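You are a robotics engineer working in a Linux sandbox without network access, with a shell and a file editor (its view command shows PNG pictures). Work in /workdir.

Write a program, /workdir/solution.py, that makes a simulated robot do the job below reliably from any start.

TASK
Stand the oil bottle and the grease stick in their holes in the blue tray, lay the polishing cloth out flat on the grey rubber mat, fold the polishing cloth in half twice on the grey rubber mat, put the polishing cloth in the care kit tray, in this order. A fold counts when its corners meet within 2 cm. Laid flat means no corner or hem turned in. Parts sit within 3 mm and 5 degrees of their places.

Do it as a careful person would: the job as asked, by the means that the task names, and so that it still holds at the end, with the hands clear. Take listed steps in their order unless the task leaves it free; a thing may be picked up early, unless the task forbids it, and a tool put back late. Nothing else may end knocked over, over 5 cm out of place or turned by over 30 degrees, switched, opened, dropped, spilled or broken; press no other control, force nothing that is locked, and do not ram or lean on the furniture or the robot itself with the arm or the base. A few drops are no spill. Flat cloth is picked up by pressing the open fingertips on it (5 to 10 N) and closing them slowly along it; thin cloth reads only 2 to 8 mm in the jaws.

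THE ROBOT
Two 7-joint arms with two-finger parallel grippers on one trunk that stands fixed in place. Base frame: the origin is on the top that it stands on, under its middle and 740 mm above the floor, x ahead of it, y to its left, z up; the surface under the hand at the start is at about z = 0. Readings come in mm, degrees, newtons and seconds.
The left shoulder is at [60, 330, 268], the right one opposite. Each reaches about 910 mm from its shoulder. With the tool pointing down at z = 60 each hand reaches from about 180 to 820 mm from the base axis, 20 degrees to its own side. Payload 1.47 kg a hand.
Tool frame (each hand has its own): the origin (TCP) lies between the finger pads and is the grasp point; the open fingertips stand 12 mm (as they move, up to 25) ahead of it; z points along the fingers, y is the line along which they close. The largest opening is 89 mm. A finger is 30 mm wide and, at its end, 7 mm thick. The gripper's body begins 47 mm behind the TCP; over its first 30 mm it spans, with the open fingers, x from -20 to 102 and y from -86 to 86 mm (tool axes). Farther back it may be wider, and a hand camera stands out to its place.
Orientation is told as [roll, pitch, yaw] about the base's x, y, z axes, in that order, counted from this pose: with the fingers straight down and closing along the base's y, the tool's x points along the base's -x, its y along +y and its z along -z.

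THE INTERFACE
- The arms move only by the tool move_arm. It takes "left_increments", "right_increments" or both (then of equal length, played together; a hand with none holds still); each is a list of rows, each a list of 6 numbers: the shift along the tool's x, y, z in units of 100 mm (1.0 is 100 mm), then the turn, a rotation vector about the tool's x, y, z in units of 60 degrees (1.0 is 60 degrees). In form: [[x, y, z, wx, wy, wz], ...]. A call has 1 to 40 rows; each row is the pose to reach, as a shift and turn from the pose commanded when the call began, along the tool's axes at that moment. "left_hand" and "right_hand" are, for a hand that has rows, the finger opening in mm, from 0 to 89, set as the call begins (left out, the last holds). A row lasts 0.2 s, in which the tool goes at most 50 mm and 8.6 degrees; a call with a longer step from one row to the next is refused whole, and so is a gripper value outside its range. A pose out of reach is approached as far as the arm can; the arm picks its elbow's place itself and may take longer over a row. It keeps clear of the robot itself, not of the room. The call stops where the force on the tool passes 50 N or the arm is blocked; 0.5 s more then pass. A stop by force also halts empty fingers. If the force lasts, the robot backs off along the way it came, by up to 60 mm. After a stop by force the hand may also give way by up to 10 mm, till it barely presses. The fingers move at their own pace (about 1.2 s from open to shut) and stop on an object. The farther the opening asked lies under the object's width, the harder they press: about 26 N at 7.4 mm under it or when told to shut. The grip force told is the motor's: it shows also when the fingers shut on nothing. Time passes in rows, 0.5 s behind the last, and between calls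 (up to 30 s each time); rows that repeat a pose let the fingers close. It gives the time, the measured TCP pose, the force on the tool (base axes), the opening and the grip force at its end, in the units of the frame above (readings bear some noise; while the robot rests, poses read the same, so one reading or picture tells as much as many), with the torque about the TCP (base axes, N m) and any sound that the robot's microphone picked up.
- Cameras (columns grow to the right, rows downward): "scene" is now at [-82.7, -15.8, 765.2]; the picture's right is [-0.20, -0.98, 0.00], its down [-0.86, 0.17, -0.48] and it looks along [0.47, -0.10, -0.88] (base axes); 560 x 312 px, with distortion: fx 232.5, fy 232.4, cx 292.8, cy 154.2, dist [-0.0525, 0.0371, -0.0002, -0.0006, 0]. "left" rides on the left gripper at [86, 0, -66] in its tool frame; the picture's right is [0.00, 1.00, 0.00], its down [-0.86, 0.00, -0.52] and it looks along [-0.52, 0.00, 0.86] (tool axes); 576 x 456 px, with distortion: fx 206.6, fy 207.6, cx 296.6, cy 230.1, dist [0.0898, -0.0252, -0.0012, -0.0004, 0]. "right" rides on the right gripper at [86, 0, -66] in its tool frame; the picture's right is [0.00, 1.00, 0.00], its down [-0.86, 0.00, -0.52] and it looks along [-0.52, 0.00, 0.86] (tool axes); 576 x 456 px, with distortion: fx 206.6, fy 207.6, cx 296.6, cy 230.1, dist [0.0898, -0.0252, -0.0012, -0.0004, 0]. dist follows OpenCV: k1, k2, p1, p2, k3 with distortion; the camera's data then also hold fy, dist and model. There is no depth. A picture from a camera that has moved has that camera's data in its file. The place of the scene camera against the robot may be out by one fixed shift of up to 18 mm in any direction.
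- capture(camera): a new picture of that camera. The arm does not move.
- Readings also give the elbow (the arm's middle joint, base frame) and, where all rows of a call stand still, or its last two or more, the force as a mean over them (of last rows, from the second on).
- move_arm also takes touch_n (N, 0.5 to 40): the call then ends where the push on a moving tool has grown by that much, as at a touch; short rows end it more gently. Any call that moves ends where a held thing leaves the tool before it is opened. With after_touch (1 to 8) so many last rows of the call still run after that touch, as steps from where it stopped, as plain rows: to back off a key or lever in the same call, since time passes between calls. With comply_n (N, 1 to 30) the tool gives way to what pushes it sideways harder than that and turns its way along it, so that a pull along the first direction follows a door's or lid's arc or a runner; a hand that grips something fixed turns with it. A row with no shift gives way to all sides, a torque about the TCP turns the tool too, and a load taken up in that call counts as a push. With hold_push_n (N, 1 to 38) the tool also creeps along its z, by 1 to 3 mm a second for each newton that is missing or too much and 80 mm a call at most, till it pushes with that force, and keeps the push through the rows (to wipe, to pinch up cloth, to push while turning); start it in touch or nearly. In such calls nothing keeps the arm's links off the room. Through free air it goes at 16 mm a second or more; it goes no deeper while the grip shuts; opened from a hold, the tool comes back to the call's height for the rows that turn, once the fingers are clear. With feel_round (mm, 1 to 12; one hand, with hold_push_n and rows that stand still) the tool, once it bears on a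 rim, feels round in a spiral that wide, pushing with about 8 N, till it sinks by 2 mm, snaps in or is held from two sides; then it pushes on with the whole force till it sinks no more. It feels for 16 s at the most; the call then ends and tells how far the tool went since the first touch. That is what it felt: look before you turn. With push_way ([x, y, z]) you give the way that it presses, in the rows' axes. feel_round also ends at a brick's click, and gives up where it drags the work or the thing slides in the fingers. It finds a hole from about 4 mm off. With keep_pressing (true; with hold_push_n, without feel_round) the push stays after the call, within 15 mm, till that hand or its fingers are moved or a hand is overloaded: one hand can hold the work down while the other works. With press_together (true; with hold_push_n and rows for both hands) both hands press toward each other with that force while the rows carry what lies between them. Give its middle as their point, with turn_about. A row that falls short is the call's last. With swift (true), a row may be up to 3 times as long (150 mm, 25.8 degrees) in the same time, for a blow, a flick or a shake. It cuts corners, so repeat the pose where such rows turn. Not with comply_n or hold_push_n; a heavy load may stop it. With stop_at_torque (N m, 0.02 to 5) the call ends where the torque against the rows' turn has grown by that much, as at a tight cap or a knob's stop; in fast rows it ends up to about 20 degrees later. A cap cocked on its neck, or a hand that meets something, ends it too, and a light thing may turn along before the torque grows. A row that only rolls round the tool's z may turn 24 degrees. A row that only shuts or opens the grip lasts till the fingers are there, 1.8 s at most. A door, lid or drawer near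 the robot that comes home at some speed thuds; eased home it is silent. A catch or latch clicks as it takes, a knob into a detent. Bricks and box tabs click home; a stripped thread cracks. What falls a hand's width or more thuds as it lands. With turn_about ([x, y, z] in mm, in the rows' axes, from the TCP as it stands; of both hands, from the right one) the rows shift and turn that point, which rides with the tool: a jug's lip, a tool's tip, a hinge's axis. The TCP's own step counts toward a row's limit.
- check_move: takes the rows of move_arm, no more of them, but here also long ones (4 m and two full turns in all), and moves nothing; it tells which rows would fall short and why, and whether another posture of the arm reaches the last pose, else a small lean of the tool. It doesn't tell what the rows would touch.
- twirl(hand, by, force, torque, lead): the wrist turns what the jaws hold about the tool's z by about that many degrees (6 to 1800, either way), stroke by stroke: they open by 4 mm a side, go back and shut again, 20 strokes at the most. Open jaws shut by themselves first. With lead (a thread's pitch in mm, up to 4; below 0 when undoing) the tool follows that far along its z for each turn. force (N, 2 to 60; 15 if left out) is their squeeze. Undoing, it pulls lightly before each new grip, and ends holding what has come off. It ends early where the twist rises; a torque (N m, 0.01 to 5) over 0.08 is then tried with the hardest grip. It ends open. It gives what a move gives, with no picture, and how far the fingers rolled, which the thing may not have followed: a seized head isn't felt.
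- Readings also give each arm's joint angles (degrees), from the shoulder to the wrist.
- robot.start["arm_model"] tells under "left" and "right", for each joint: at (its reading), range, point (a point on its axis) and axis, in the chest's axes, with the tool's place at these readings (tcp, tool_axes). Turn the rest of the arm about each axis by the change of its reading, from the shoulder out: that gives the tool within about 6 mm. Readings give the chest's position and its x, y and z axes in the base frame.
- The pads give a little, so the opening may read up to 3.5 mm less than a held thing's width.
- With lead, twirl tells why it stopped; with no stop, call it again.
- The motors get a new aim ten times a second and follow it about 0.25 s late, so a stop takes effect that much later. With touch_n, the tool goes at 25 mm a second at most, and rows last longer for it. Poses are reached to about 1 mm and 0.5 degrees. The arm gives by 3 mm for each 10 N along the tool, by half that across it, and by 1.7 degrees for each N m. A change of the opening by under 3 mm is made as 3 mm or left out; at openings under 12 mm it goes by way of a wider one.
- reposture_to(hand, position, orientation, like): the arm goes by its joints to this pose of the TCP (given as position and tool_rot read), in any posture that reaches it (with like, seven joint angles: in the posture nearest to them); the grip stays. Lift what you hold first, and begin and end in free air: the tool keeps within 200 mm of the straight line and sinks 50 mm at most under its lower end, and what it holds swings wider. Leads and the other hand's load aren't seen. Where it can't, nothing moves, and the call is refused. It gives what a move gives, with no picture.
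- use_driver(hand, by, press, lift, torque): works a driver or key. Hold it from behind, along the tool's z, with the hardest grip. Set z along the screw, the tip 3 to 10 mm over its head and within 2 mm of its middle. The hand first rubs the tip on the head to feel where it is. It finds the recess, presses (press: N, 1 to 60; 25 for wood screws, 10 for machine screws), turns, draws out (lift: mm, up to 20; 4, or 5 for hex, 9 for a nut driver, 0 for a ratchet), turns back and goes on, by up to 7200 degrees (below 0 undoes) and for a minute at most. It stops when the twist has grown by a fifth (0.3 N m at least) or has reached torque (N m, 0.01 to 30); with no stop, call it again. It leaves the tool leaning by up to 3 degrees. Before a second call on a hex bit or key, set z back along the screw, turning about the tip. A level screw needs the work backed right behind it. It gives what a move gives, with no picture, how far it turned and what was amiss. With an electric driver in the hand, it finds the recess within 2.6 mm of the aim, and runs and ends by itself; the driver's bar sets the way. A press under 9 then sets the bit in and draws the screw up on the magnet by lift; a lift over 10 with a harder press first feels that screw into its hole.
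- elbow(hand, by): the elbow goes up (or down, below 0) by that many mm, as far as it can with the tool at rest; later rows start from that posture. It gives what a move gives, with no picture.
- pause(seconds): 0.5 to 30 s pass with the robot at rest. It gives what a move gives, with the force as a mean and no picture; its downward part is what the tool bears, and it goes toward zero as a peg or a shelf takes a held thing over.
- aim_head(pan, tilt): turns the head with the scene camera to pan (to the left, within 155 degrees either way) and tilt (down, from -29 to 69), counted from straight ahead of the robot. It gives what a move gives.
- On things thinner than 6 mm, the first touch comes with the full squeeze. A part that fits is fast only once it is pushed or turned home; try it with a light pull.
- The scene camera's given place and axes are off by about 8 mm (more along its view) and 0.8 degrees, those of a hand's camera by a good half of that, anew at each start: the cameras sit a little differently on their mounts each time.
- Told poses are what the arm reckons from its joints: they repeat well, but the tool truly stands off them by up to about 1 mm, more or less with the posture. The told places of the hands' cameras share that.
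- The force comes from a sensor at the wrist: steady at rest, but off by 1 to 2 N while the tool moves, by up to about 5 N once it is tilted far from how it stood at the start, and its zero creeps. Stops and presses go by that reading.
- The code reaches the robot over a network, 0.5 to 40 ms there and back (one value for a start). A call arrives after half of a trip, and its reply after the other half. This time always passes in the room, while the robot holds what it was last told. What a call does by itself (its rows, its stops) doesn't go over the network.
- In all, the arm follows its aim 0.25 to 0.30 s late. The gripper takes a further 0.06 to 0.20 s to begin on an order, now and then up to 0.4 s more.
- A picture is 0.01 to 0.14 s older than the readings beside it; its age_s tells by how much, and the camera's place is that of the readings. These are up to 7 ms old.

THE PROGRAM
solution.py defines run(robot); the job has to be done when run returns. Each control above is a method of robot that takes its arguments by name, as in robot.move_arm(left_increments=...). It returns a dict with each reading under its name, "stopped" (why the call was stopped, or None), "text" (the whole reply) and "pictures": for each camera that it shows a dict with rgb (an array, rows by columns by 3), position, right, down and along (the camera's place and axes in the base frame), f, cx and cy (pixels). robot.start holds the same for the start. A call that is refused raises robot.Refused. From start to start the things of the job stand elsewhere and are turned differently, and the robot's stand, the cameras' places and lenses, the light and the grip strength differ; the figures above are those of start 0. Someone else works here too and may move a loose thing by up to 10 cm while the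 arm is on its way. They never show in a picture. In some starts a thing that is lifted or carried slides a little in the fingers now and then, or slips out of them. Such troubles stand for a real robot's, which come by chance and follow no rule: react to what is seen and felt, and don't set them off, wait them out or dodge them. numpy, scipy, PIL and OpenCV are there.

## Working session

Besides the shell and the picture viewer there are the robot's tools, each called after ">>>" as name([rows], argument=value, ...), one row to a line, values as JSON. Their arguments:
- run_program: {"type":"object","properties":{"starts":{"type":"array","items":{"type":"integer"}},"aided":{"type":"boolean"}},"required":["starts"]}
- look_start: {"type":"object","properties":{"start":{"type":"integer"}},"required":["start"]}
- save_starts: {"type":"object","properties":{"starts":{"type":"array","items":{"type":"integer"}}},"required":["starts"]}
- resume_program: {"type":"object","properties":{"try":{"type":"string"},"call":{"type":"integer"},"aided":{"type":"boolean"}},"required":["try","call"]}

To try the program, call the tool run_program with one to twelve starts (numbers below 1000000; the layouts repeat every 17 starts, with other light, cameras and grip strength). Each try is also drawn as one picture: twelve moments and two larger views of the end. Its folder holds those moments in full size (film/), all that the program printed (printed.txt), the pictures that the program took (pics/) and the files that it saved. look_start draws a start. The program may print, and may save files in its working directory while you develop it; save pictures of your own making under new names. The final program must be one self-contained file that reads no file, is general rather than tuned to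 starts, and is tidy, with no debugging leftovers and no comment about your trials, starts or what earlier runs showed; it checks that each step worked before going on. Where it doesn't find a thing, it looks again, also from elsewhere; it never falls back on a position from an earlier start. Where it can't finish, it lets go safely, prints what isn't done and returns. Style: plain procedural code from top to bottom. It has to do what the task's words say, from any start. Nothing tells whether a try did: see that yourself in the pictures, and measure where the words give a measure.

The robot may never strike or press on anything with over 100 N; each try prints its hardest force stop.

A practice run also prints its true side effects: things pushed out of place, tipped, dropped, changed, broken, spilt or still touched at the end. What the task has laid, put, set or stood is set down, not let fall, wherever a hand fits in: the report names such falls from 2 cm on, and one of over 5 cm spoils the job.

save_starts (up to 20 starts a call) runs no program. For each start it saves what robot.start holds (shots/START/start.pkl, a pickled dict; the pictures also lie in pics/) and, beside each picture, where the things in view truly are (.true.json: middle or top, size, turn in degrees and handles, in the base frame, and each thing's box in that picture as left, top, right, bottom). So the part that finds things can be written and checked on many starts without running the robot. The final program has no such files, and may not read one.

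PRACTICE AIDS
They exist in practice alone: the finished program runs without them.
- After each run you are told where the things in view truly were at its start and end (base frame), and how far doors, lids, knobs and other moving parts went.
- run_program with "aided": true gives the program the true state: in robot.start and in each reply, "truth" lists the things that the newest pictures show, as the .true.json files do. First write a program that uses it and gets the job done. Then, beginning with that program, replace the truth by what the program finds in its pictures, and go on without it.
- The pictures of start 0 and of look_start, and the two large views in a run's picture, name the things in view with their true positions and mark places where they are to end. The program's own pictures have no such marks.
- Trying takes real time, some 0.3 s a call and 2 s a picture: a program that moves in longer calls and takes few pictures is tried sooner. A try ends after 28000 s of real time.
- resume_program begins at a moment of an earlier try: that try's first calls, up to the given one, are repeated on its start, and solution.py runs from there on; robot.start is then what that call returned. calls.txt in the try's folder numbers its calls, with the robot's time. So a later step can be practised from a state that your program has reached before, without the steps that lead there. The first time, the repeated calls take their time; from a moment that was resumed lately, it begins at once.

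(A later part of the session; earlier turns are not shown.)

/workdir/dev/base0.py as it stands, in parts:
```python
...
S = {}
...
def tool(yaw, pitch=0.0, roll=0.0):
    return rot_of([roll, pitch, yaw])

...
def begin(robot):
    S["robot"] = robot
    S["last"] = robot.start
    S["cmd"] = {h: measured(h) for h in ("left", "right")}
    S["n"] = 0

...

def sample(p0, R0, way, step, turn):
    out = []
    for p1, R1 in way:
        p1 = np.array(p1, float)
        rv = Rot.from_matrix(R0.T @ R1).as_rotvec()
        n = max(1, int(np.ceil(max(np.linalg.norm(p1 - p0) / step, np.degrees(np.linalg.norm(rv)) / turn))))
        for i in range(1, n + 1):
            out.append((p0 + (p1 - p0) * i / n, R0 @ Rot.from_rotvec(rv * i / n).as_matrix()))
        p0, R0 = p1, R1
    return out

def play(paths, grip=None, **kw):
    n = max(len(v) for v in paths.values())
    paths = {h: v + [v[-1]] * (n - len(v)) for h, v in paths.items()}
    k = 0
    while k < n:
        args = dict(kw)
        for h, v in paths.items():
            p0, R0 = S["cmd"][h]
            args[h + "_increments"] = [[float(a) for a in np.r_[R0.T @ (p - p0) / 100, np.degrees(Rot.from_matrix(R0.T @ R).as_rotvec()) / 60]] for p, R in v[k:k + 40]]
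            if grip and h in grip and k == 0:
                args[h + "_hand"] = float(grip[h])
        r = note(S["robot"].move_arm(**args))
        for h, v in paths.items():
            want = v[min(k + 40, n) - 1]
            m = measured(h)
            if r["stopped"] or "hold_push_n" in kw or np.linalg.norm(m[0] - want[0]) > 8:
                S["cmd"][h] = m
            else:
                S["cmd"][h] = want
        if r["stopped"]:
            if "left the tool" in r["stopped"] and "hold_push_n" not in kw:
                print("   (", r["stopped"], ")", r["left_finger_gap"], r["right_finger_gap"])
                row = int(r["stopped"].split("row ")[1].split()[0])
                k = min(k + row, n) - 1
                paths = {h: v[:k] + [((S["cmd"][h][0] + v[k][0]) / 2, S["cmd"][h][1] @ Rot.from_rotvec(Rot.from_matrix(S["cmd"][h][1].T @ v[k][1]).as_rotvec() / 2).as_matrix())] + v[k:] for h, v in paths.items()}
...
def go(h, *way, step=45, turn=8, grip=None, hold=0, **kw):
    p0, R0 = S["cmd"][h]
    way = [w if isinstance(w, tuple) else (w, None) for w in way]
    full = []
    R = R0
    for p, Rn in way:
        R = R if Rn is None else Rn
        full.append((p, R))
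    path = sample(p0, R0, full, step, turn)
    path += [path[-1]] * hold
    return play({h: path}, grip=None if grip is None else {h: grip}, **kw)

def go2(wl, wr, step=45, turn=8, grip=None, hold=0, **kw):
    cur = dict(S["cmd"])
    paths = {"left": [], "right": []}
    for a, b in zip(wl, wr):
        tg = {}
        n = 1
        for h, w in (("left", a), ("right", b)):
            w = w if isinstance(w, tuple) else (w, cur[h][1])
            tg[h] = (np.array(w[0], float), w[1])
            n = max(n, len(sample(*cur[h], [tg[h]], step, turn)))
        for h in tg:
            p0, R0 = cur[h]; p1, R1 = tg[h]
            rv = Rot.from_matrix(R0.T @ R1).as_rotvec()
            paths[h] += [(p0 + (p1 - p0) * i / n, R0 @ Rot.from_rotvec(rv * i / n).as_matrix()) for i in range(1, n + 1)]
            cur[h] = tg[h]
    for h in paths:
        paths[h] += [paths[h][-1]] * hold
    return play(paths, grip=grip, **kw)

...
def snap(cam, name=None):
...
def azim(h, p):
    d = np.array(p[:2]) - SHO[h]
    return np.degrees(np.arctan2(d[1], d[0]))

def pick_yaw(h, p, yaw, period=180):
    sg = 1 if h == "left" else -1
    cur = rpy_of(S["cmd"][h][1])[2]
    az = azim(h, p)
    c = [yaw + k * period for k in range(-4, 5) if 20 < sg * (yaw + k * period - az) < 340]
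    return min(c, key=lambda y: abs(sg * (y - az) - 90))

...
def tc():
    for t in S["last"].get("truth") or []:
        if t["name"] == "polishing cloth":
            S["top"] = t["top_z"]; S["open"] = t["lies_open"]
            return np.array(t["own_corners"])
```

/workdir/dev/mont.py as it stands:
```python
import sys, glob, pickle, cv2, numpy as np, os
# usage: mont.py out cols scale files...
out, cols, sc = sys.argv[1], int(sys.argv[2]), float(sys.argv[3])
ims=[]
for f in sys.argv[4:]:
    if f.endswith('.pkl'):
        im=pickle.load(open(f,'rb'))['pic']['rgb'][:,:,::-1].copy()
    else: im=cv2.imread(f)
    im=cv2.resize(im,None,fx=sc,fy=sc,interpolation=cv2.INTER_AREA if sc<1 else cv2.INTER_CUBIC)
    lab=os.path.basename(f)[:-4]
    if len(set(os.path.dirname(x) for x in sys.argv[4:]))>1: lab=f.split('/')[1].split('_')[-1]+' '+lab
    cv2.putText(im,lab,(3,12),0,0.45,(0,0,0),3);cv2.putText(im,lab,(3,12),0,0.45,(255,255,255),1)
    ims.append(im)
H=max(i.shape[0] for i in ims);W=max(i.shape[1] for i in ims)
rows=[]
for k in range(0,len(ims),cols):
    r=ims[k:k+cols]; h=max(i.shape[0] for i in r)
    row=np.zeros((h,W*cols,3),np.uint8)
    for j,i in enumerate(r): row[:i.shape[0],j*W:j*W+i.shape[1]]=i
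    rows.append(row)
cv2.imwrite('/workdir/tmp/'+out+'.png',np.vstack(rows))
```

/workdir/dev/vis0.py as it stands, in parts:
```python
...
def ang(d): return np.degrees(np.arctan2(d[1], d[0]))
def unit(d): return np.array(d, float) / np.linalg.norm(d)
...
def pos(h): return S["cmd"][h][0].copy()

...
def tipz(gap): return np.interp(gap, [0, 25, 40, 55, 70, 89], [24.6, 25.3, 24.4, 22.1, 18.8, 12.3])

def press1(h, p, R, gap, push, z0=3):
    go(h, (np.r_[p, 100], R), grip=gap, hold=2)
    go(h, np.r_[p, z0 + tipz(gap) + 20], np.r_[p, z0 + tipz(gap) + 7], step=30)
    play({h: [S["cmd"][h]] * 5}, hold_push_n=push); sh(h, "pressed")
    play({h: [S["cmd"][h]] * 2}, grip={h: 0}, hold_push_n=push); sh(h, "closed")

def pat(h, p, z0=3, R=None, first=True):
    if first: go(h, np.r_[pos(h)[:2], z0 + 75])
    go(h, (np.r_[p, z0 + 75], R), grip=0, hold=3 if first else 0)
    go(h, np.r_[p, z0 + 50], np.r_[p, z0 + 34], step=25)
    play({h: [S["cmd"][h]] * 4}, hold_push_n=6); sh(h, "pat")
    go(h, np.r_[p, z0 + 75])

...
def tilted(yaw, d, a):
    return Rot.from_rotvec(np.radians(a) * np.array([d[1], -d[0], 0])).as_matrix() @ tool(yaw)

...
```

>>> resume_program(try="runs/014_start0", call=83, aided=true)

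```text
start 0: the program ran to its end; ended at 185 s after 37 calls; force stops 0; side effects: none; picture: runs/027_start0/film.png
truly, at the start (base frame, mm): rail oil bottle middle [362.0, -334.0, 47.0], turned -113.0 degrees; grease stick middle [228.0, -424.0, 32.0], turned -62.0 degrees; polishing cloth middle [166.0, -133.0, 21.0], its own corners [[68.0, -195.0, 1.0], [131.0, -88.0, 1.0], [266.0, -163.0, 1.0], [211.0, -272.0, 1.0]], 29% lying open; grey rubber mat top [491.0, 4.0, 3.0], turned 45.0 degrees; care kit tray top [767.0, 223.0, 4.0], turned 45.0 degrees
truly, at the end (base frame, mm): rail oil bottle middle [362.0, -334.0, 47.0], turned -113.0 degrees; grease stick middle [228.0, -424.0, 32.0], turned -62.0 degrees; polishing cloth middle [428.0, -10.0, 10.0], its own corners [[286.0, -50.0, 7.0], [291.0, -50.0, 6.0], [511.0, 65.0, 16.0], [442.0, 78.0, 27.0]], 33% lying open; grey rubber mat top [491.0, 4.0, 3.0], turned 45.0 degrees; parts box middle [-51.0, 180.0, 23.0], turned 43.0 degrees; parts box middle [-140.0, 96.0, 23.0], turned 45.0 degrees
start t=133.6 corners [[283, -39, 5], [286, -44, 6], [506, 185, 4], [516, 183, 4]] top 23.0 open 0.5
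start [[-3, 319, 5], [3, 320, 6], [-4, 3, 4], [4, -3, 4]] 23.0 0.5
354.8732396326723 -225 -20.453005328619266
 left t 135.1 [439.9, 91.8, 199.7] [-0.4, -0.3, -4.8] F [0.4, 0.0, 0.3] gap 0.0 20.7 
 right t 139.9 [555.5, -19.2, 201.3] [0.0, 0.0, 135.1] F [0.4, 0.2, 0.2] gap 0.0 18.8 
over left t 141.7 [510.4, 161.9, 99.4] [-0.3, -0.2, -4.8] F [0.2, 0.0, 0.1] gap 45.7 0.1 
over right t 141.7 [604.7, 72.9, 100.9] [0.0, 0.0, 135.0] F [0.3, 0.0, 0.3] gap 46.4 0.1 
pressed left t 144.4 [512.5, 160.3, 27.8] [-0.5, -0.4, -4.9] F [-1.6, 0.5, 10.5] gap 46.8 3.1 
pressed right t 144.4 [606.3, 74.1, 28.1] [0.2, -0.1, 135.0] F [-3.2, -1.8, 9.4] gap 47.5 3.3 
closed left t 150.2 [514.1, 157.3, 30.0] [-0.6, -0.7, -5.3] F [2.7, -5.5, 9.1] gap 3.6 5.1 
closed right t 150.2 [606.4, 75.4, 30.8] [-0.6, 0.1, 134.9] F [-0.5, 1.1, 8.4] gap 12.2 24.0 
pinched [[-2, 301, 5], [11, 320, 12], [10, 20, 4], [21, 16, 4]] 29.0 0.46
mid [[-4, 302, 4], [11, 320, 11], [79, 61, 4], [14, 135, 94]] 117.0 0.35
 left t 152.5 [417.4, 69.3, 115.6] [23.1, -17.6, -8.9] F [2.3, -4.8, 0.3] gap 4.3 6.5 
 right t 152.5 [501.9, -25.0, 118.2] [-29.6, -0.2, 135.2] F [-1.2, 3.8, 0.5] gap 10.4 22.5 
down [[-4, 302, 4], [11, 320, 11], [87, 74, 4], [14, 135, 94]] 108.0 0.34
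 left t 154.0 [417.6, 69.0, 115.5] [23.0, -17.5, -8.9] F [1.5, -5.8, 0.0] gap 4.3 6.8 
 right t 154.0 [487.0, -40.1, 110.7] [-32.3, -0.3, 135.3] F [-0.6, 4.4, 0.6] gap 4.0 5.9 
open [[-5, 304, 6], [11, 320, 11], [84, 77, 6], [29, 113, 27]] 39.0 0.33
away [[-5, 304, 6], [11, 320, 11], [84, 77, 6], [29, 113, 27]] 39.0 0.33
away [[-5, 304, 6], [11, 320, 11], [84, 77, 6], [29, 113, 27]] 39.0 0.33
pressed left t 170.3 [337.3, -24.3, 29.9] [0.2, 0.0, -5.2] F [-0.9, 1.6, 4.2] gap 0.0 20.8 
spread left t 171.7 [334.9, -49.7, 28.9] [-0.3, 0.1, -5.0] F [-0.6, 0.4, 3.0] gap 49.7 0.0 
spread [[7, 323, 6], [10, 320, 5], [84, 83, 13], [27, 122, 27]] 37.0 0.33
pressed right t 179.8 [418.7, -105.3, 29.8] [0.0, -0.1, 134.8] F [-0.4, -0.6, 3.3] gap 0.0 21.7 
spread right t 181.1 [400.9, -123.0, 28.4] [-0.4, 0.0, 135.2] F [0.7, 0.1, 0.4] gap 49.7 0.1 
spread [[7, 325, 7], [11, 321, 6], [84, 84, 16], [26, 124, 27]] 38.0 0.33
laid [[7, 325, 7], [11, 321, 6], [84, 84, 16], [26, 124, 27]] 38.0 0.33
real 138.70078444480896
```

```bash
cd /workdir; d=$(ls -d runs/* | tail -1); python3 dev/mont.py a 4 0.65 $d/v*.pkl
```

```text
(no output)
```

View /workdir/tmp/a.png

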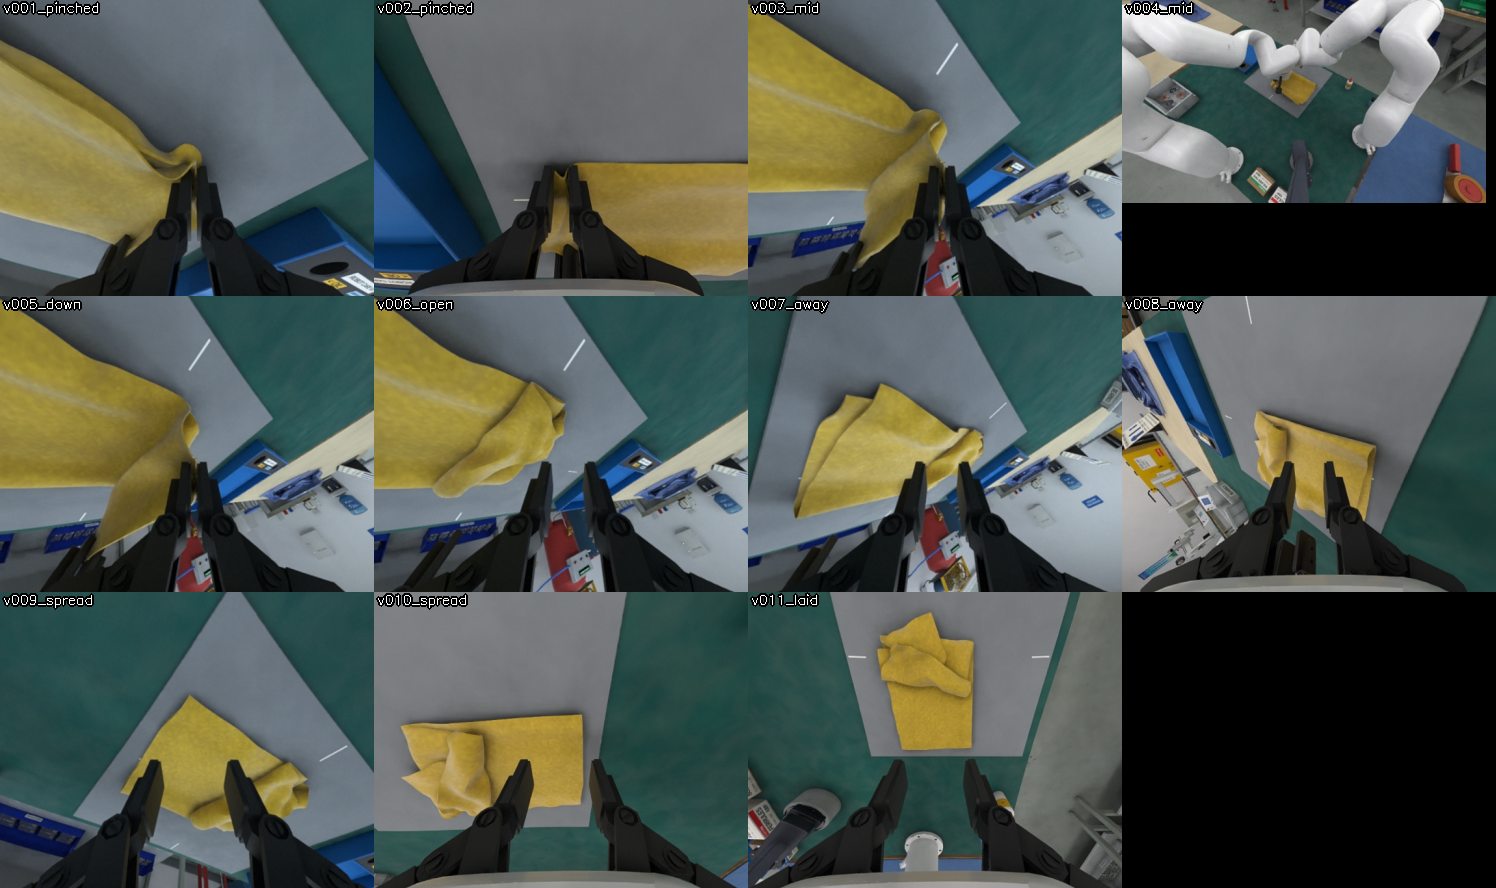

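```bash
cd /workdir
python3 - <<'EOF'
import pickle,cv2,numpy as np
fs=[("runs/023_start0/v005_down.pkl",(150,60,450,300)),("runs/025_start0/v005_open.pkl",(170,80,470,320)),("runs/026_start0/v006_open.pkl",(220,120,520,360)),("runs/019_start0/v002_pinched.pkl",(170,60,470,300))]
ims=[]
for f,(a,b,c,d) in fs:
    im=pickle.load(open(f,'rb'))['pic']['rgb'][b:d,a:c,::-1]
    ims.append(cv2.resize(im,None,fx=2.4,fy=2.4,interpolation=cv2.INTER_CUBIC))
cv2.imwrite('tmp/a.png',np.vstack([np.hstack(ims[:2]),np.hstack(ims[2:])]))
EOF
cat runs/027_start0/calls.txt | tail -40 | cut -c1-220
```

```text
81 129.0 s move_arm
82 133.5 s move_arm
83 133.6 s capture
84 135.1 s move_arm
85 139.9 s move_arm
86 141.7 s move_arm
87 142.8 s move_arm
88 144.4 s move_arm
89 150.2 s move_arm
90 150.2 s capture
91 150.2 s capture
92 152.5 s move_arm
93 152.6 s capture
94 152.6 s capture
95 154.0 s move_arm
96 154.1 s capture
97 156.7 s move_arm
98 156.8 s capture
99 162.0 s move_arm
100 162.0 s capture
101 162.1 s capture
102 164.5 s move_arm
103 165.7 s move_arm
104 166.4 s move_arm
105 167.8 s move_arm
106 169.0 s move_arm
107 170.3 s move_arm
108 171.7 s move_arm
109 172.7 s move_arm
110 172.7 s capture
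111 174.3 s move_arm
112 175.5 s move_arm
113 177.1 s move_arm
114 178.4 s move_arm
115 179.8 s move_arm
116 181.1 s move_arm
117 182.1 s move_arm
118 182.1 s capture
119 185.1 s move_arm
120 185.1 s capture
```

View /workdir/tmp/a.png

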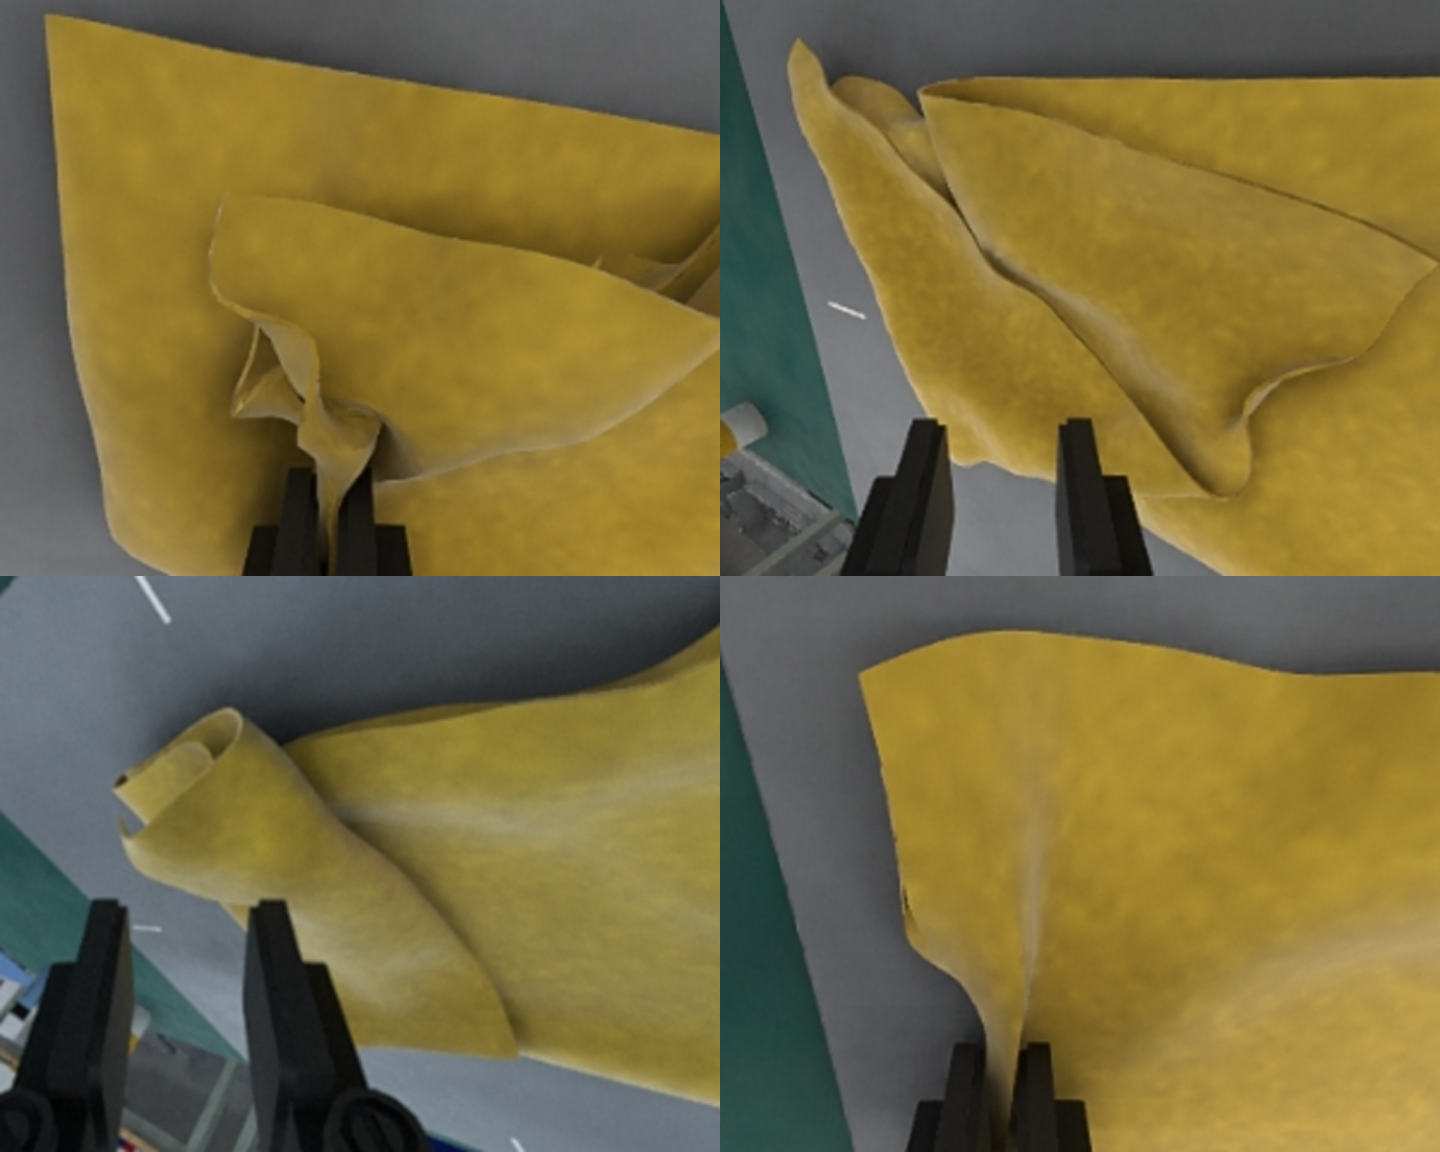

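```bash
cd /workdir/dev; cat > e18.py <<'EOF'
def trial(h, ks, gap, t, push, u, v, end):
    c = tc()
    o = c[list(ks)][:, :2].mean(0)
    w = -u if end == "far" else u
    d = unit(v + w); p = o + d * t
    yaw = pick_yaw(h, p, ang(d), 180)
    R = tool(yaw)
    def rel_c():
        c = tc(); return np.round(np.c_[(c[:, :2] - o) @ v, (c[:, :2] - o) @ w, c[:, 2]]).astype(int).tolist()
    a0 = rel_c()
    go(h, (np.r_[p, 150], R))
    press1(h, p, R, gap, push); a = rel_c(); snap(h, "closed")
    r = go(h, np.r_[p + w * 25, 28 + 70], step=25, hold=1); b = rel_c(); snap(h, "lifted"); g = r[h + "_finger_gap"]
    r = go(h, np.r_[p, 28 + 8], step=25, hold=1)
    go(h, pos(h), grip=50, hold=3)
    go(h, np.r_[p, 120]); e = rel_c(); snap(h, "back")
    pat(h, p, 6); f = rel_c(); snap(h, "pat")
    print("%s %s gap %d t %d push %d | gap %.1f\n before %s\n closed %s\n lifted %s\n back %s\n pat %s" % (h, end, gap, t, push, g, a0, a, b, e, f))

def run(robot):
    begin(robot)
    c = tc()
    u = unit(c[3][:2] + c[2][:2] - c[0][:2] - c[1][:2]); v = np.array([u[1], -u[0]])
    go("left", [500, 200, 200])
    for end, gap, t, push in TRIALS:
        trial("left", (2, 3) if end == "far" else (0, 1), gap, t, push, u, v, end)
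TRIALS = [("far", 76, 18, 8), ("near", 62, 22, 8)]
EOF
cat base0.py vis0.py e18.py > ../solution.py
```

```text
(no output)
```

>>> resume_program(try="runs/014_start0", call=83, aided=true)

```text
start 0: the program ran to its end; ended at 187 s after 37 calls; force stops 0; side effects: none; picture: runs/028_start0/film.png
truly, at the start (base frame, mm): rail oil bottle middle [362.0, -334.0, 47.0], turned -113.0 degrees; grease stick middle [228.0, -424.0, 32.0], turned -62.0 degrees; polishing cloth middle [166.0, -133.0, 21.0], its own corners [[68.0, -195.0, 1.0], [131.0, -88.0, 1.0], [266.0, -163.0, 1.0], [211.0, -272.0, 1.0]], 29% lying open; grey rubber mat top [491.0, 4.0, 3.0], turned 45.0 degrees; care kit tray top [767.0, 223.0, 4.0], turned 45.0 degrees
truly, at the end (base frame, mm): rail oil bottle middle [362.0, -334.0, 47.0], turned -113.0 degrees; grease stick middle [228.0, -424.0, 32.0], turned -62.0 degrees; polishing cloth middle [444.0, 19.0, 9.0], its own corners [[281.0, -29.0, 21.0], [282.0, -44.0, 11.0], [471.0, 186.0, 4.0], [479.0, 182.0, 9.0]], 45% lying open; parts box middle [-51.0, 180.0, 23.0], turned 43.0 degrees
pressed left t 142.9 [513.3, 165.5, 19.9] [-0.4, 0.3, 90.0] F [0.0, 0.7, 7.3] gap 77.0 2.7 
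closed left t 148.7 [516.7, 164.7, 28.9] [-1.1, 0.6, 90.1] F [4.6, -0.3, 8.9] gap 4.3 7.7 
pat left t 160.3 [510.8, 166.0, 30.4] [-0.1, 0.2, 89.9] F [0.0, 0.0, 0.9] gap 0.0 20.6 
left far gap 76 t 18 push 8 | gap 4.0
 before [[-3, 319, 5], [3, 320, 6], [-4, 3, 4], [4, -3, 4]]
 closed [[-3, 317, 4], [2, 320, 5], [8, 1, 6], [11, 5, 36]]
 lifted [[-3, 317, 4], [2, 320, 6], [-1, 33, 69], [2, 36, 99]]
 back [[-3, 317, 4], [2, 320, 5], [-20, 18, 12], [-16, 18, 24]]
 pat [[-3, 317, 4], [2, 320, 5], [-30, 27, 4], [-20, 25, 9]]
pressed left t 168.5 [307.1, -41.4, 25.5] [0.0, 0.0, -0.2] F [-1.8, 1.6, 8.0] gap 62.6 2.8 
closed left t 174.2 [308.0, -42.2, 30.1] [-0.3, 0.0, 0.0] F [-1.1, -0.3, 8.1] gap 3.2 5.6 
pat left t 185.6 [305.7, -40.1, 31.9] [0.1, -0.1, 0.1] F [-0.2, 0.4, 5.0] gap 0.0 19.9 
left near gap 62 t 22 push 8 | gap 3.2
 before [[-2, 1, 4], [2, -1, 5], [-29, 292, 4], [-20, 294, 9]]
 closed [[2, 0, 27], [0, -4, 4], [-29, 292, 4], [-21, 294, 9]]
 lifted [[-2, 24, 92], [0, -5, 10], [-29, 292, 4], [-21, 294, 9]]
 back [[-7, 1, 29], [0, -5, 9], [-29, 292, 4], [-21, 294, 9]]
 pat [[-11, 5, 21], [0, -5, 11], [-29, 292, 4], [-21, 294, 9]]
```

```bash
cd /workdir; d=$(ls -d runs/* | tail -1); python3 dev/mont.py a 4 0.6 $d/v*.pkl
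```

```text
(no output)
```

View /workdir/tmp/a.png

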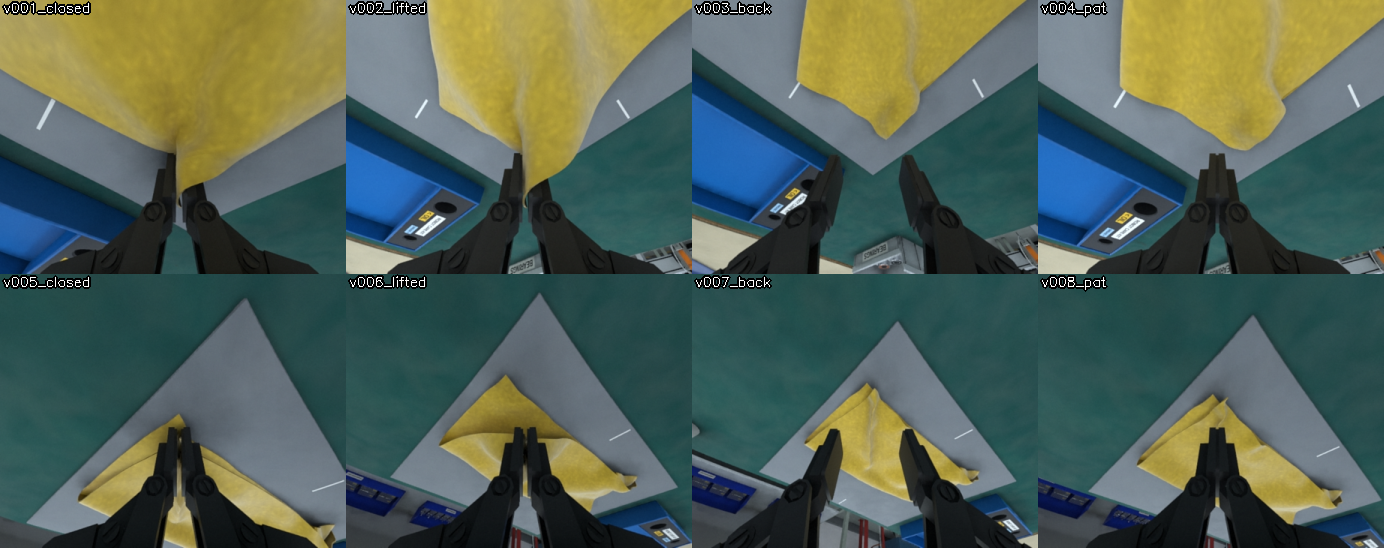

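```bash
cd /workdir/dev
cat >> vis0.py <<'EOF'

def plough2(h, hem, d, yaw, depth, clear, push, stack=2.6, gaps=(36, 25, 14), stay=1.0, z0=3, cb=None):
    gap = depth + clear
    def pose(g, z):
        a = np.degrees(np.arctan(stack / (max(g, 10) + 7)))
        R = tilted(yaw, d, -a)
        tip = hem + d * (depth - gap / 2 + stay * (gap - max(g, 4)) / 2)
        return np.r_[tip - 25 * R[:2, 2], z], R
    go(h, pose(gap, 100), grip=gap, hold=2)
    go(h, pose(gap, z0 + tipz(gap) + 20), pose(gap, z0 + tipz(gap) + 8), step=30)
    def rep(tag, r):
        F = np.array(r[h + "_contact_force"]); tq = np.array(r[h + "_torque"])
        Fz = F[2]; Fd = F[:2] @ d
        lever = (1000 * (tq[:2] @ [d[1], -d[0]]) - 25 * Fd) / Fz
        print("   %s z %.1f Fz %.1f Fd %.1f lever(inward+) %.0f gap %.1f grip %.1f t %.1f" % (tag, r[h + "_position"][2], Fz, Fd, lever, r[h + "_finger_gap"], r[h + "_grasp_force"], r["t"]))
    rep("pressed", play({h: [S["cmd"][h]] * 5}, hold_push_n=push))
    g0 = gap
    for g in [x for x in gaps if x < gap - 5] + [0]:
        z = pos(h)[2]
        rep("g%d" % g, play({h: [pose((g + g0) / 2, z), pose(g, z)]}, grip={h: g}, hold_push_n=push))
        g0 = g
        if cb: cb(g)
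    return pose(0, 0)[0][:2]
EOF
cat > e19.py <<'EOF'
def trial(h, end, kind, depth, clear, push, stack, stay, u, v):
    c = tc()
    o = c[[2, 3] if end == "far" else [0, 1]][:, :2].mean(0)
    w = -u if end == "far" else u
    if kind == "diag": d = unit(v + w); hem = o
    elif kind == "end": d = w; hem = o + v * 17
    else: d = w; hem = o + v * 80
    yaw = pick_yaw(h, hem, ang(d) + 90, 180)
    def rel_c():
        c = tc(); return np.round(np.c_[(c[:, :2] - o) @ v, (c[:, :2] - o) @ w, c[:, 2]]).astype(int).tolist()
    a0 = rel_c()
    go(h, (np.r_[hem, 150], tool(yaw)))
    p = plough2(h, hem, d, yaw, depth, clear, push, stack, stay=stay); a = rel_c(); snap(h, "closed")
    r = go(h, (np.r_[p + w * 25, 28 + 70], tool(yaw)), step=25, hold=1); b = rel_c(); snap(h, "lifted"); g = r[h + "_finger_gap"]
    r = go(h, np.r_[p, 28 + 10], step=25, hold=1)
    go(h, pos(h), grip=50, hold=3)
    go(h, np.r_[p, 120]); e = rel_c(); snap(h, "back")
    print("%s %s %s depth %d clear %d push %d stack %.1f stay %.1f | gap %.1f\n before %s\n closed %s\n lifted %s\n back %s" % (h, end, kind, depth, clear, push, stack, stay, g, a0, a, b, e))

def run(robot):
    begin(robot)
    c = tc()
    u = unit(c[3][:2] + c[2][:2] - c[0][:2] - c[1][:2]); v = np.array([u[1], -u[0]])
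    go("left", [500, 200, 200])
    for t in TRIALS:
        trial("left", *t, u, v)
TRIALS = [("far", "diag", 45, 10, 10, 2.8, 1.0), ("near", "mid", 45, 12, 10, 2.8, 1.0)]
EOF
cat base0.py vis0.py e19.py > ../solution.py
```

```text
(no output)
```

>>> resume_program(try="runs/014_start0", call=83, aided=true)

```text
start 0: the program crashed; ended at 143 s after 6 calls; force stops 0; side effects: none; picture: runs/029_start0/film.png
truly, at the start (base frame, mm): rail oil bottle middle [362.0, -334.0, 47.0], turned -113.0 degrees; grease stick middle [228.0, -424.0, 32.0], turned -62.0 degrees; polishing cloth middle [166.0, -133.0, 21.0], its own corners [[68.0, -195.0, 1.0], [131.0, -88.0, 1.0], [266.0, -163.0, 1.0], [211.0, -272.0, 1.0]], 29% lying open; grey rubber mat top [491.0, 4.0, 3.0], turned 45.0 degrees; care kit tray top [767.0, 223.0, 4.0], turned 45.0 degrees
truly, at the end (base frame, mm): rail oil bottle middle [362.0, -334.0, 47.0], turned -113.0 degrees; grease stick middle [228.0, -424.0, 32.0], turned -62.0 degrees; polishing cloth middle [453.0, 16.0, 7.0], its own corners [[283.0, -39.0, 5.0], [286.0, -44.0, 6.0], [506.0, 185.0, 4.0], [516.0, 183.0, 4.0]], 50% lying open; grey rubber mat top [491.0, 4.0, 3.0], turned 45.0 degrees; care kit tray top [767.0, 223.0, 4.0], turned 45.0 degrees; care kit tray middle [746.0, 244.0, 15.0], turned 45.0 degrees
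   pressed z 169.5 Fz -0.3 Fd 0.1 lever(inward+) 42 gap 55.1 grip 0.0 t 142.6
Traceback (most recent call last):
  File "solution.py", line 357, in run
    trial("left", *t, u, v)
    ~~~~~^^^^^^^^^^^^^^^^^^
  File "solution.py", line 344, in trial
    p = plough2(h, hem, d, yaw, depth, clear, push, stack, stay=stay); a = rel_c(); snap(h, "closed")
  File "solution.py", line 328, in plough2
    rep("g%d" % g, play({h: [pose((g + g0) / 2, z), pose(g, z)]}, grip={h: g}, hold_push_n=push))
                   ~~~~^^^^^^^^^^^^^^^^^^^^^^^^^^^^^^^^^^^^^^^^^^^^^^^^^^^^^^^^^^^^^^^^^^^^^^^^^
  File "solution.py", line 54, in play
    r = note(S["robot"].move_arm(**args))
             ~~~~~~~~~~~~~~~~~~~^^^^^^^^
Refused: row 1 steps farther than a row can; nothing moved
```

```bash
cd /workdir; d=$(ls -d runs/* | tail -1); python3 dev/mont.py a 3 0.7 $d/v*.pkl
```

```text
Traceback (most recent call last):
  File "/workdir/dev/mont.py", line 7, in <module>
    im=pickle.load(open(f,'rb'))['pic']['rgb'][:,:,::-1].copy()
                   ~~~~^^^^^^^^
FileNotFoundError: [Errno 2] No such file or directory: 'runs/029_start0/v*.pkl'
```

View /workdir/tmp/a.png

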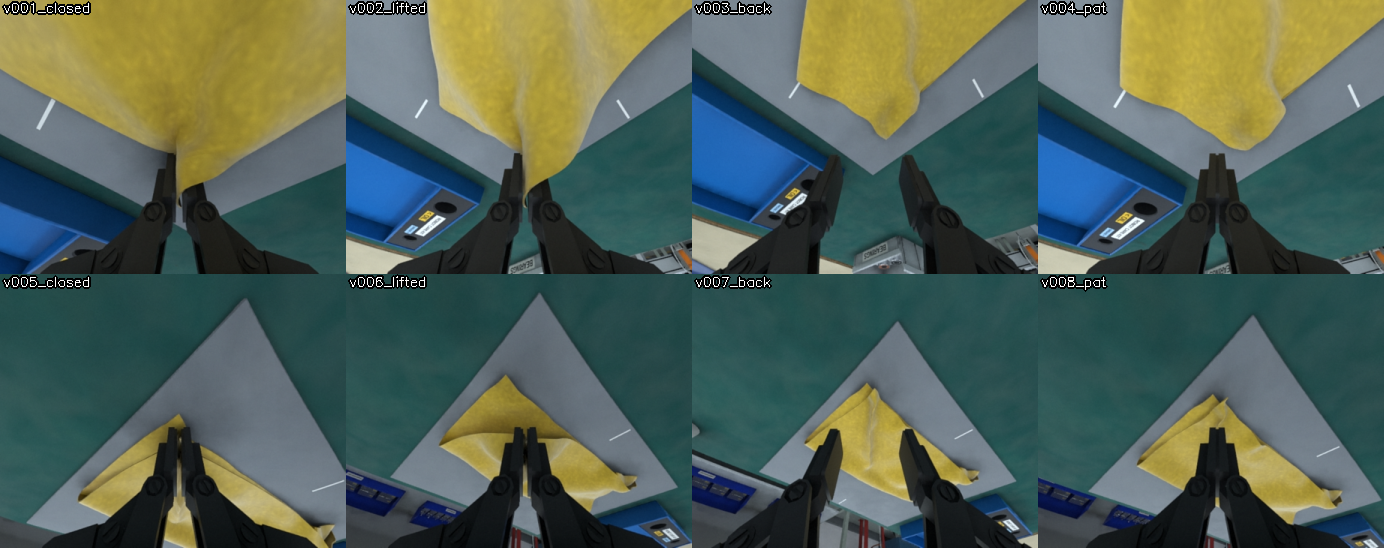

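```bash
cd /workdir/dev; python3 - <<'EOF'
s=open('base0.py').read()
old=s[s.index("def sample("):s.index("def play(")]
new='''def split(h, p, R):
    z = R[:, 2]
    ax = np.cross([0, 0, -1.0], z)
    n = np.linalg.norm(ax)
    lean = ax / n * np.arctan2(n, -z[2]) if n > 1e-9 else np.zeros(3)
    F = Rot.from_rotvec(lean).as_matrix().T @ R
    yaw = np.degrees(np.arctan2(-F[1, 0], -F[0, 0]))
    sg = 1 if h == "left" else -1
    az = azim(h, p)
    return az + sg * ((sg * (yaw - az)) % 360), lean

def sample(h, p0, R0, way, step, turn, n0=1):
    out = []
    for p1, R1 in way:
        p1 = np.array(p1, float)
        (y0, l0), (y1, l1) = split(h, p0, R0), split(h, p1, R1)
        a = np.hypot(y1 - y0, np.degrees(np.linalg.norm(l1 - l0))) * 1.05
        n = max(n0, int(np.ceil(max(np.linalg.norm(p1 - p0) / step, a / turn))))
        for i in range(1, n + 1):
            t = i / n
            out.append((p0 + (p1 - p0) * t, Rot.from_rotvec(l0 + (l1 - l0) * t).as_matrix() @ tool(y0 + (y1 - y0) * t)))
        p0, R0 = p1, R1
    return out

'''
s=s.replace(old,new)
s=s.replace("path = sample(p0, R0, full, step, turn)","path = sample(h, p0, R0, full, step, turn)")
s=s.replace("len(sample(*cur[h], [tg[h]], step, turn))","len(sample(h, *cur[h], [tg[h]], step, turn))")
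old=s[s.index("            p0, R0 = cur[h]; p1, R1 = tg[h]"):s.index("            cur[h] = tg[h]")]
s=s.replace(old,"            paths[h] += sample(h, *cur[h], [tg[h]], step, turn, n)\n")
s=s.replace('''            if r["stopped"] or "hold_push_n" in kw or np.linalg.norm(m[0] - want[0]) > 8:
''','''            if not r["stopped"] and "hold_push_n" not in kw and np.linalg.norm(m[0] - want[0]) > 8: print("SHORT", h, m[0], want[0], r["text"][:300])
            if r["stopped"] or "hold_push_n" in kw or np.linalg.norm(m[0] - want[0]) > 8:
''')
open('base0.py','w').write(s)
s=open('vis0.py').read()
s=s.replace("R = tilted(yaw, d, -a)","R = tilted(yaw, d, a)")
open('vis0.py','w').write(s)
EOF
cat base0.py vis0.py e19.py > ../solution.py
```

```text
(no output)
```

>>> resume_program(try="runs/014_start0", call=83, aided=true)

```text
start 0: the program crashed; ended at 165 s after 24 calls; force stops 0; side effects: none; picture: runs/030_start0/film.png
truly, at the start (base frame, mm): rail oil bottle middle [362.0, -334.0, 47.0], turned -113.0 degrees; grease stick middle [228.0, -424.0, 32.0], turned -62.0 degrees; polishing cloth middle [166.0, -133.0, 21.0], its own corners [[68.0, -195.0, 1.0], [131.0, -88.0, 1.0], [266.0, -163.0, 1.0], [211.0, -272.0, 1.0]], 29% lying open; grey rubber mat top [491.0, 4.0, 3.0], turned 45.0 degrees; care kit tray top [767.0, 223.0, 4.0], turned 45.0 degrees
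truly, at the end (base frame, mm): rail oil bottle middle [362.0, -334.0, 47.0], turned -113.0 degrees; grease stick middle [228.0, -424.0, 32.0], turned -62.0 degrees; polishing cloth middle [449.0, 16.0, 9.0], its own corners [[284.0, -32.0, 4.0], [286.0, -44.0, 7.0], [495.0, 161.0, 12.0], [499.0, 154.0, 10.0]], 47% lying open; grey rubber mat top [491.0, 4.0, 3.0], turned 45.0 degrees; care kit tray top [767.0, 223.0, 4.0], turned 45.0 degrees
act_force: [0.3, 0.3, -0.1]
left_torque: [-0.04, 0.04, 0.0]
left_finger_gap: 49.7
left_grasp_force: 0.1
left_joint angles: [26.6, 12.1, 27.0, 117.8, -6.7, 51.8, 18.3]
left_elbow: [145.0, 261.1, 545.1]
left hand 
SHORT left [363.3 -64.1 143.9] [352.36193205 -83.82308214 100.        ] t: 159.5
left_position: [363.3, -64.1, 143.9]
left_tool_rot: [0.1, -0.3, 141.1]
left_contact_force: [0.1, 0.2, 0.3]
left_torque: [-0.02, 0.01, 0.0]
left_finger_gap: 56.5
left_grasp_force: 0.2
left_joint angles: [26.6, 12.2, 27.0, 117.9, -6.8, 51.7, 18.3]
left_elbow: [146.1, 261.0, 544.9]
left hand o
SHORT left [363.3 -64.1 143.9] [352.36193205 -83.82308214  32.66      ] t: 160.3
left_position: [363.3, -64.1, 143.9]
left_tool_rot: [0.1, -0.3, 141.1]
left_contact_force: [0.3, 0.3, 0.1]
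left_torque: [-0.04, 0.04, 0.0]
left_finger_gap: 56.5
left_grasp_force: 0.0
left_joint angles: [26.6, 12.2, 27.0, 117.9, -6.8, 51.7, 18.3]
left_elbow: [146.1, 261.0, 544.9]
left hand o
solution.py:334: RuntimeWarning: divide by zero encountered in scalar divide
  lever = (1000 * (tq[:2] @ [d[1], -d[0]]) - 25 * Fd) / Fz
   pressed z 122.3 Fz 0.0 Fd 0.3 lever(inward+) -inf gap 56.5 grip 0.1 t 161.8
   g36 z 122.4 Fz 0.1 Fd 0.2 lever(inward+) -194 gap 35.6 grip 0.0 t 162.7
   g25 z 122.6 Fz 0.1 Fd 0.3 lever(inward+) -355 gap 24.5 grip 0.1 t 163.8
   g14 z 122.7 Fz 0.0 Fd -0.2 lever(inward+) inf gap 13.7 grip 0.1 t 164.6
Traceback (most recent call last):
  File "solution.py", line 369, in run
    trial("left", *t, u, v)
    ~~~~~^^^^^^^^^^^^^^^^^^
  File "solution.py", line 356, in trial
    p = plough2(h, hem, d, yaw, depth, clear, push, stack, stay=stay); a = rel_c(); snap(h, "closed")
  File "solution.py", line 340, in plough2
    rep("g%d" % g, play({h: [pose((g + g0) / 2, z), pose(g, z)]}, grip={h: g}, hold_push_n=push))
                   ~~~~^^^^^^^^^^^^^^^^^^^^^^^^^^^^^^^^^^^^^^^^^^^^^^^^^^^^^^^^^^^^^^^^^^^^^^^^^
  File "solution.py", line 67, in play
    r = note(S["robot"].move_arm(**args))
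             ~~~~~~~~~~~~~~~~~~~^^^^^^^^
Refused: row 1 steps farther than a row can; nothing moved
```

```bash
cd /workdir; d=$(ls -d runs/* | tail -1); python3 dev/mont.py a 3 0.7 $d/v*.pkl
```

```text
(no output)
```

View /workdir/tmp/a.png

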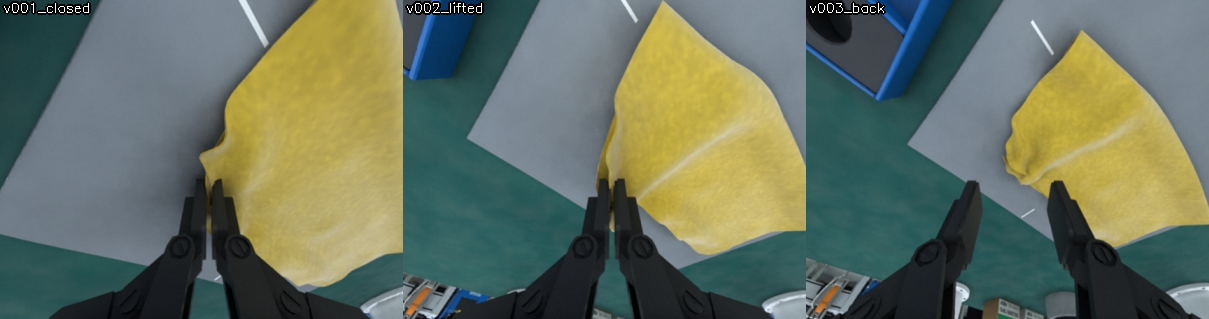

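```bash
cd /workdir; head -c 2500 runs/030_start0/printed.txt; cd dev; sed -i 's/r\["text"\]\[:300\]/r["text"][r["text"].find(h + " hand"):][:250]/' base0.py
```

```text
   pressed z 26.0 Fz 11.0 Fd -0.8 lever(inward+) -15 gap 56.5 grip 2.7 t 145.0
   g36 z 28.4 Fz 15.0 Fd -9.0 lever(inward+) -14 gap 38.2 grip 6.6 t 146.0
   g25 z 29.6 Fz 7.1 Fd -1.0 lever(inward+) -6 gap 25.2 grip 0.2 t 147.5
   g14 z 29.4 Fz 11.8 Fd -5.7 lever(inward+) -13 gap 14.0 grip 3.7 t 148.5
   g0 z 29.2 Fz 4.2 Fd -1.2 lever(inward+) 17 gap 3.2 grip 9.8 t 150.1
left far diag depth 45 clear 10 push 10 stack 2.8 stay 1.0 | gap 3.2
 before [[-3, 319, 5], [3, 320, 6], [-4, 3, 4], [4, -3, 4]]
 closed [[-7, 313, 4], [3, 320, 6], [25, 39, 4], [35, 29, 8]]
 lifted [[-7, 313, 5], [3, 320, 7], [19, 60, 70], [29, 50, 74]]
 back [[-7, 313, 4], [3, 320, 7], [5, 28, 12], [13, 30, 10]]
SHORT left [363.1 -64.1 145. ] [341.44325272 -94.69355539 150.        ] t: 158.2
left_position: [363.1, -64.1, 145.0]
left_tool_rot: [0.1, -0.3, 141.1]
left_contact_force: [0.3, 0.3, -0.1]
left_torque: [-0.04, 0.04, 0.0]
left_finger_gap: 49.7
left_grasp_force: 0.1
left_joint angles: [26.6, 12.1, 27.0, 117.8, -6.7, 51.8, 18.3]
left_elbow: [145.0, 261.1, 545.1]
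left hand 
SHORT left [363.3 -64.1 143.9] [352.36193205 -83.82308214 100.        ] t: 159.5
left_position: [363.3, -64.1, 143.9]
left_tool_rot: [0.1, -0.3, 141.1]
left_contact_force: [0.1, 0.2, 0.3]
left_torque: [-0.02, 0.01, 0.0]
left_finger_gap: 56.5
left_grasp_force: 0.2
left_joint angles: [26.6, 12.2, 27.0, 117.9, -6.8, 51.7, 18.3]
left_elbow: [146.1, 261.0, 544.9]
left hand o
SHORT left [363.3 -64.1 143.9] [352.36193205 -83.82308214  32.66      ] t: 160.3
left_position: [363.3, -64.1, 143.9]
left_tool_rot: [0.1, -0.3, 141.1]
left_contact_force: [0.3, 0.3, 0.1]
left_torque: [-0.04, 0.04, 0.0]
left_finger_gap: 56.5
left_grasp_force: 0.0
left_joint angles: [26.6, 12.2, 27.0, 117.9, -6.8, 51.7, 18.3]
left_elbow: [146.1, 261.0, 544.9]
left hand o
solution.py:334: RuntimeWarning: divide by zero encountered in scalar divide
  lever = (1000 * (tq[:2] @ [d[1], -d[0]]) - 25 * Fd) / Fz
   pressed z 122.3 Fz 0.0 Fd 0.3 lever(inward+) -inf gap 56.5 grip 0.1 t 161.8
   g36 z 122.4 Fz 0.1 Fd 0.2 lever(inward+) -194 gap 35.6 grip 0.0 t 162.7
   g25 z 122.6 Fz 0.1 Fd 0.3 lever(inward+) -355 gap 24.5 grip 0.1 t 163.8
   g14 z 122.7 Fz 0.0 Fd -0.2 lever(inward+) inf gap 13.7 grip 0.1 t 164.6
Traceback (most recent call last):
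```

```bash
cd /workdir/dev; sed -i 's/    go("left", \[500, 200, 200\])/    go2([[500, 200, 200]], [[350, -500, 350]])/; s/^TRIALS = .*/TRIALS = [("near", "mid", 50, 12, 10, 2.8, 1.0), ("far", "mid", 62, 10, 10, 2.8, 1.0)]/' e19.py; sed -i 's/gaps=(36, 25, 14)/gaps=(52, 38, 25, 14)/' vis0.py; cat base0.py vis0.py e19.py > ../solution.py
```

```text
(no output)
```

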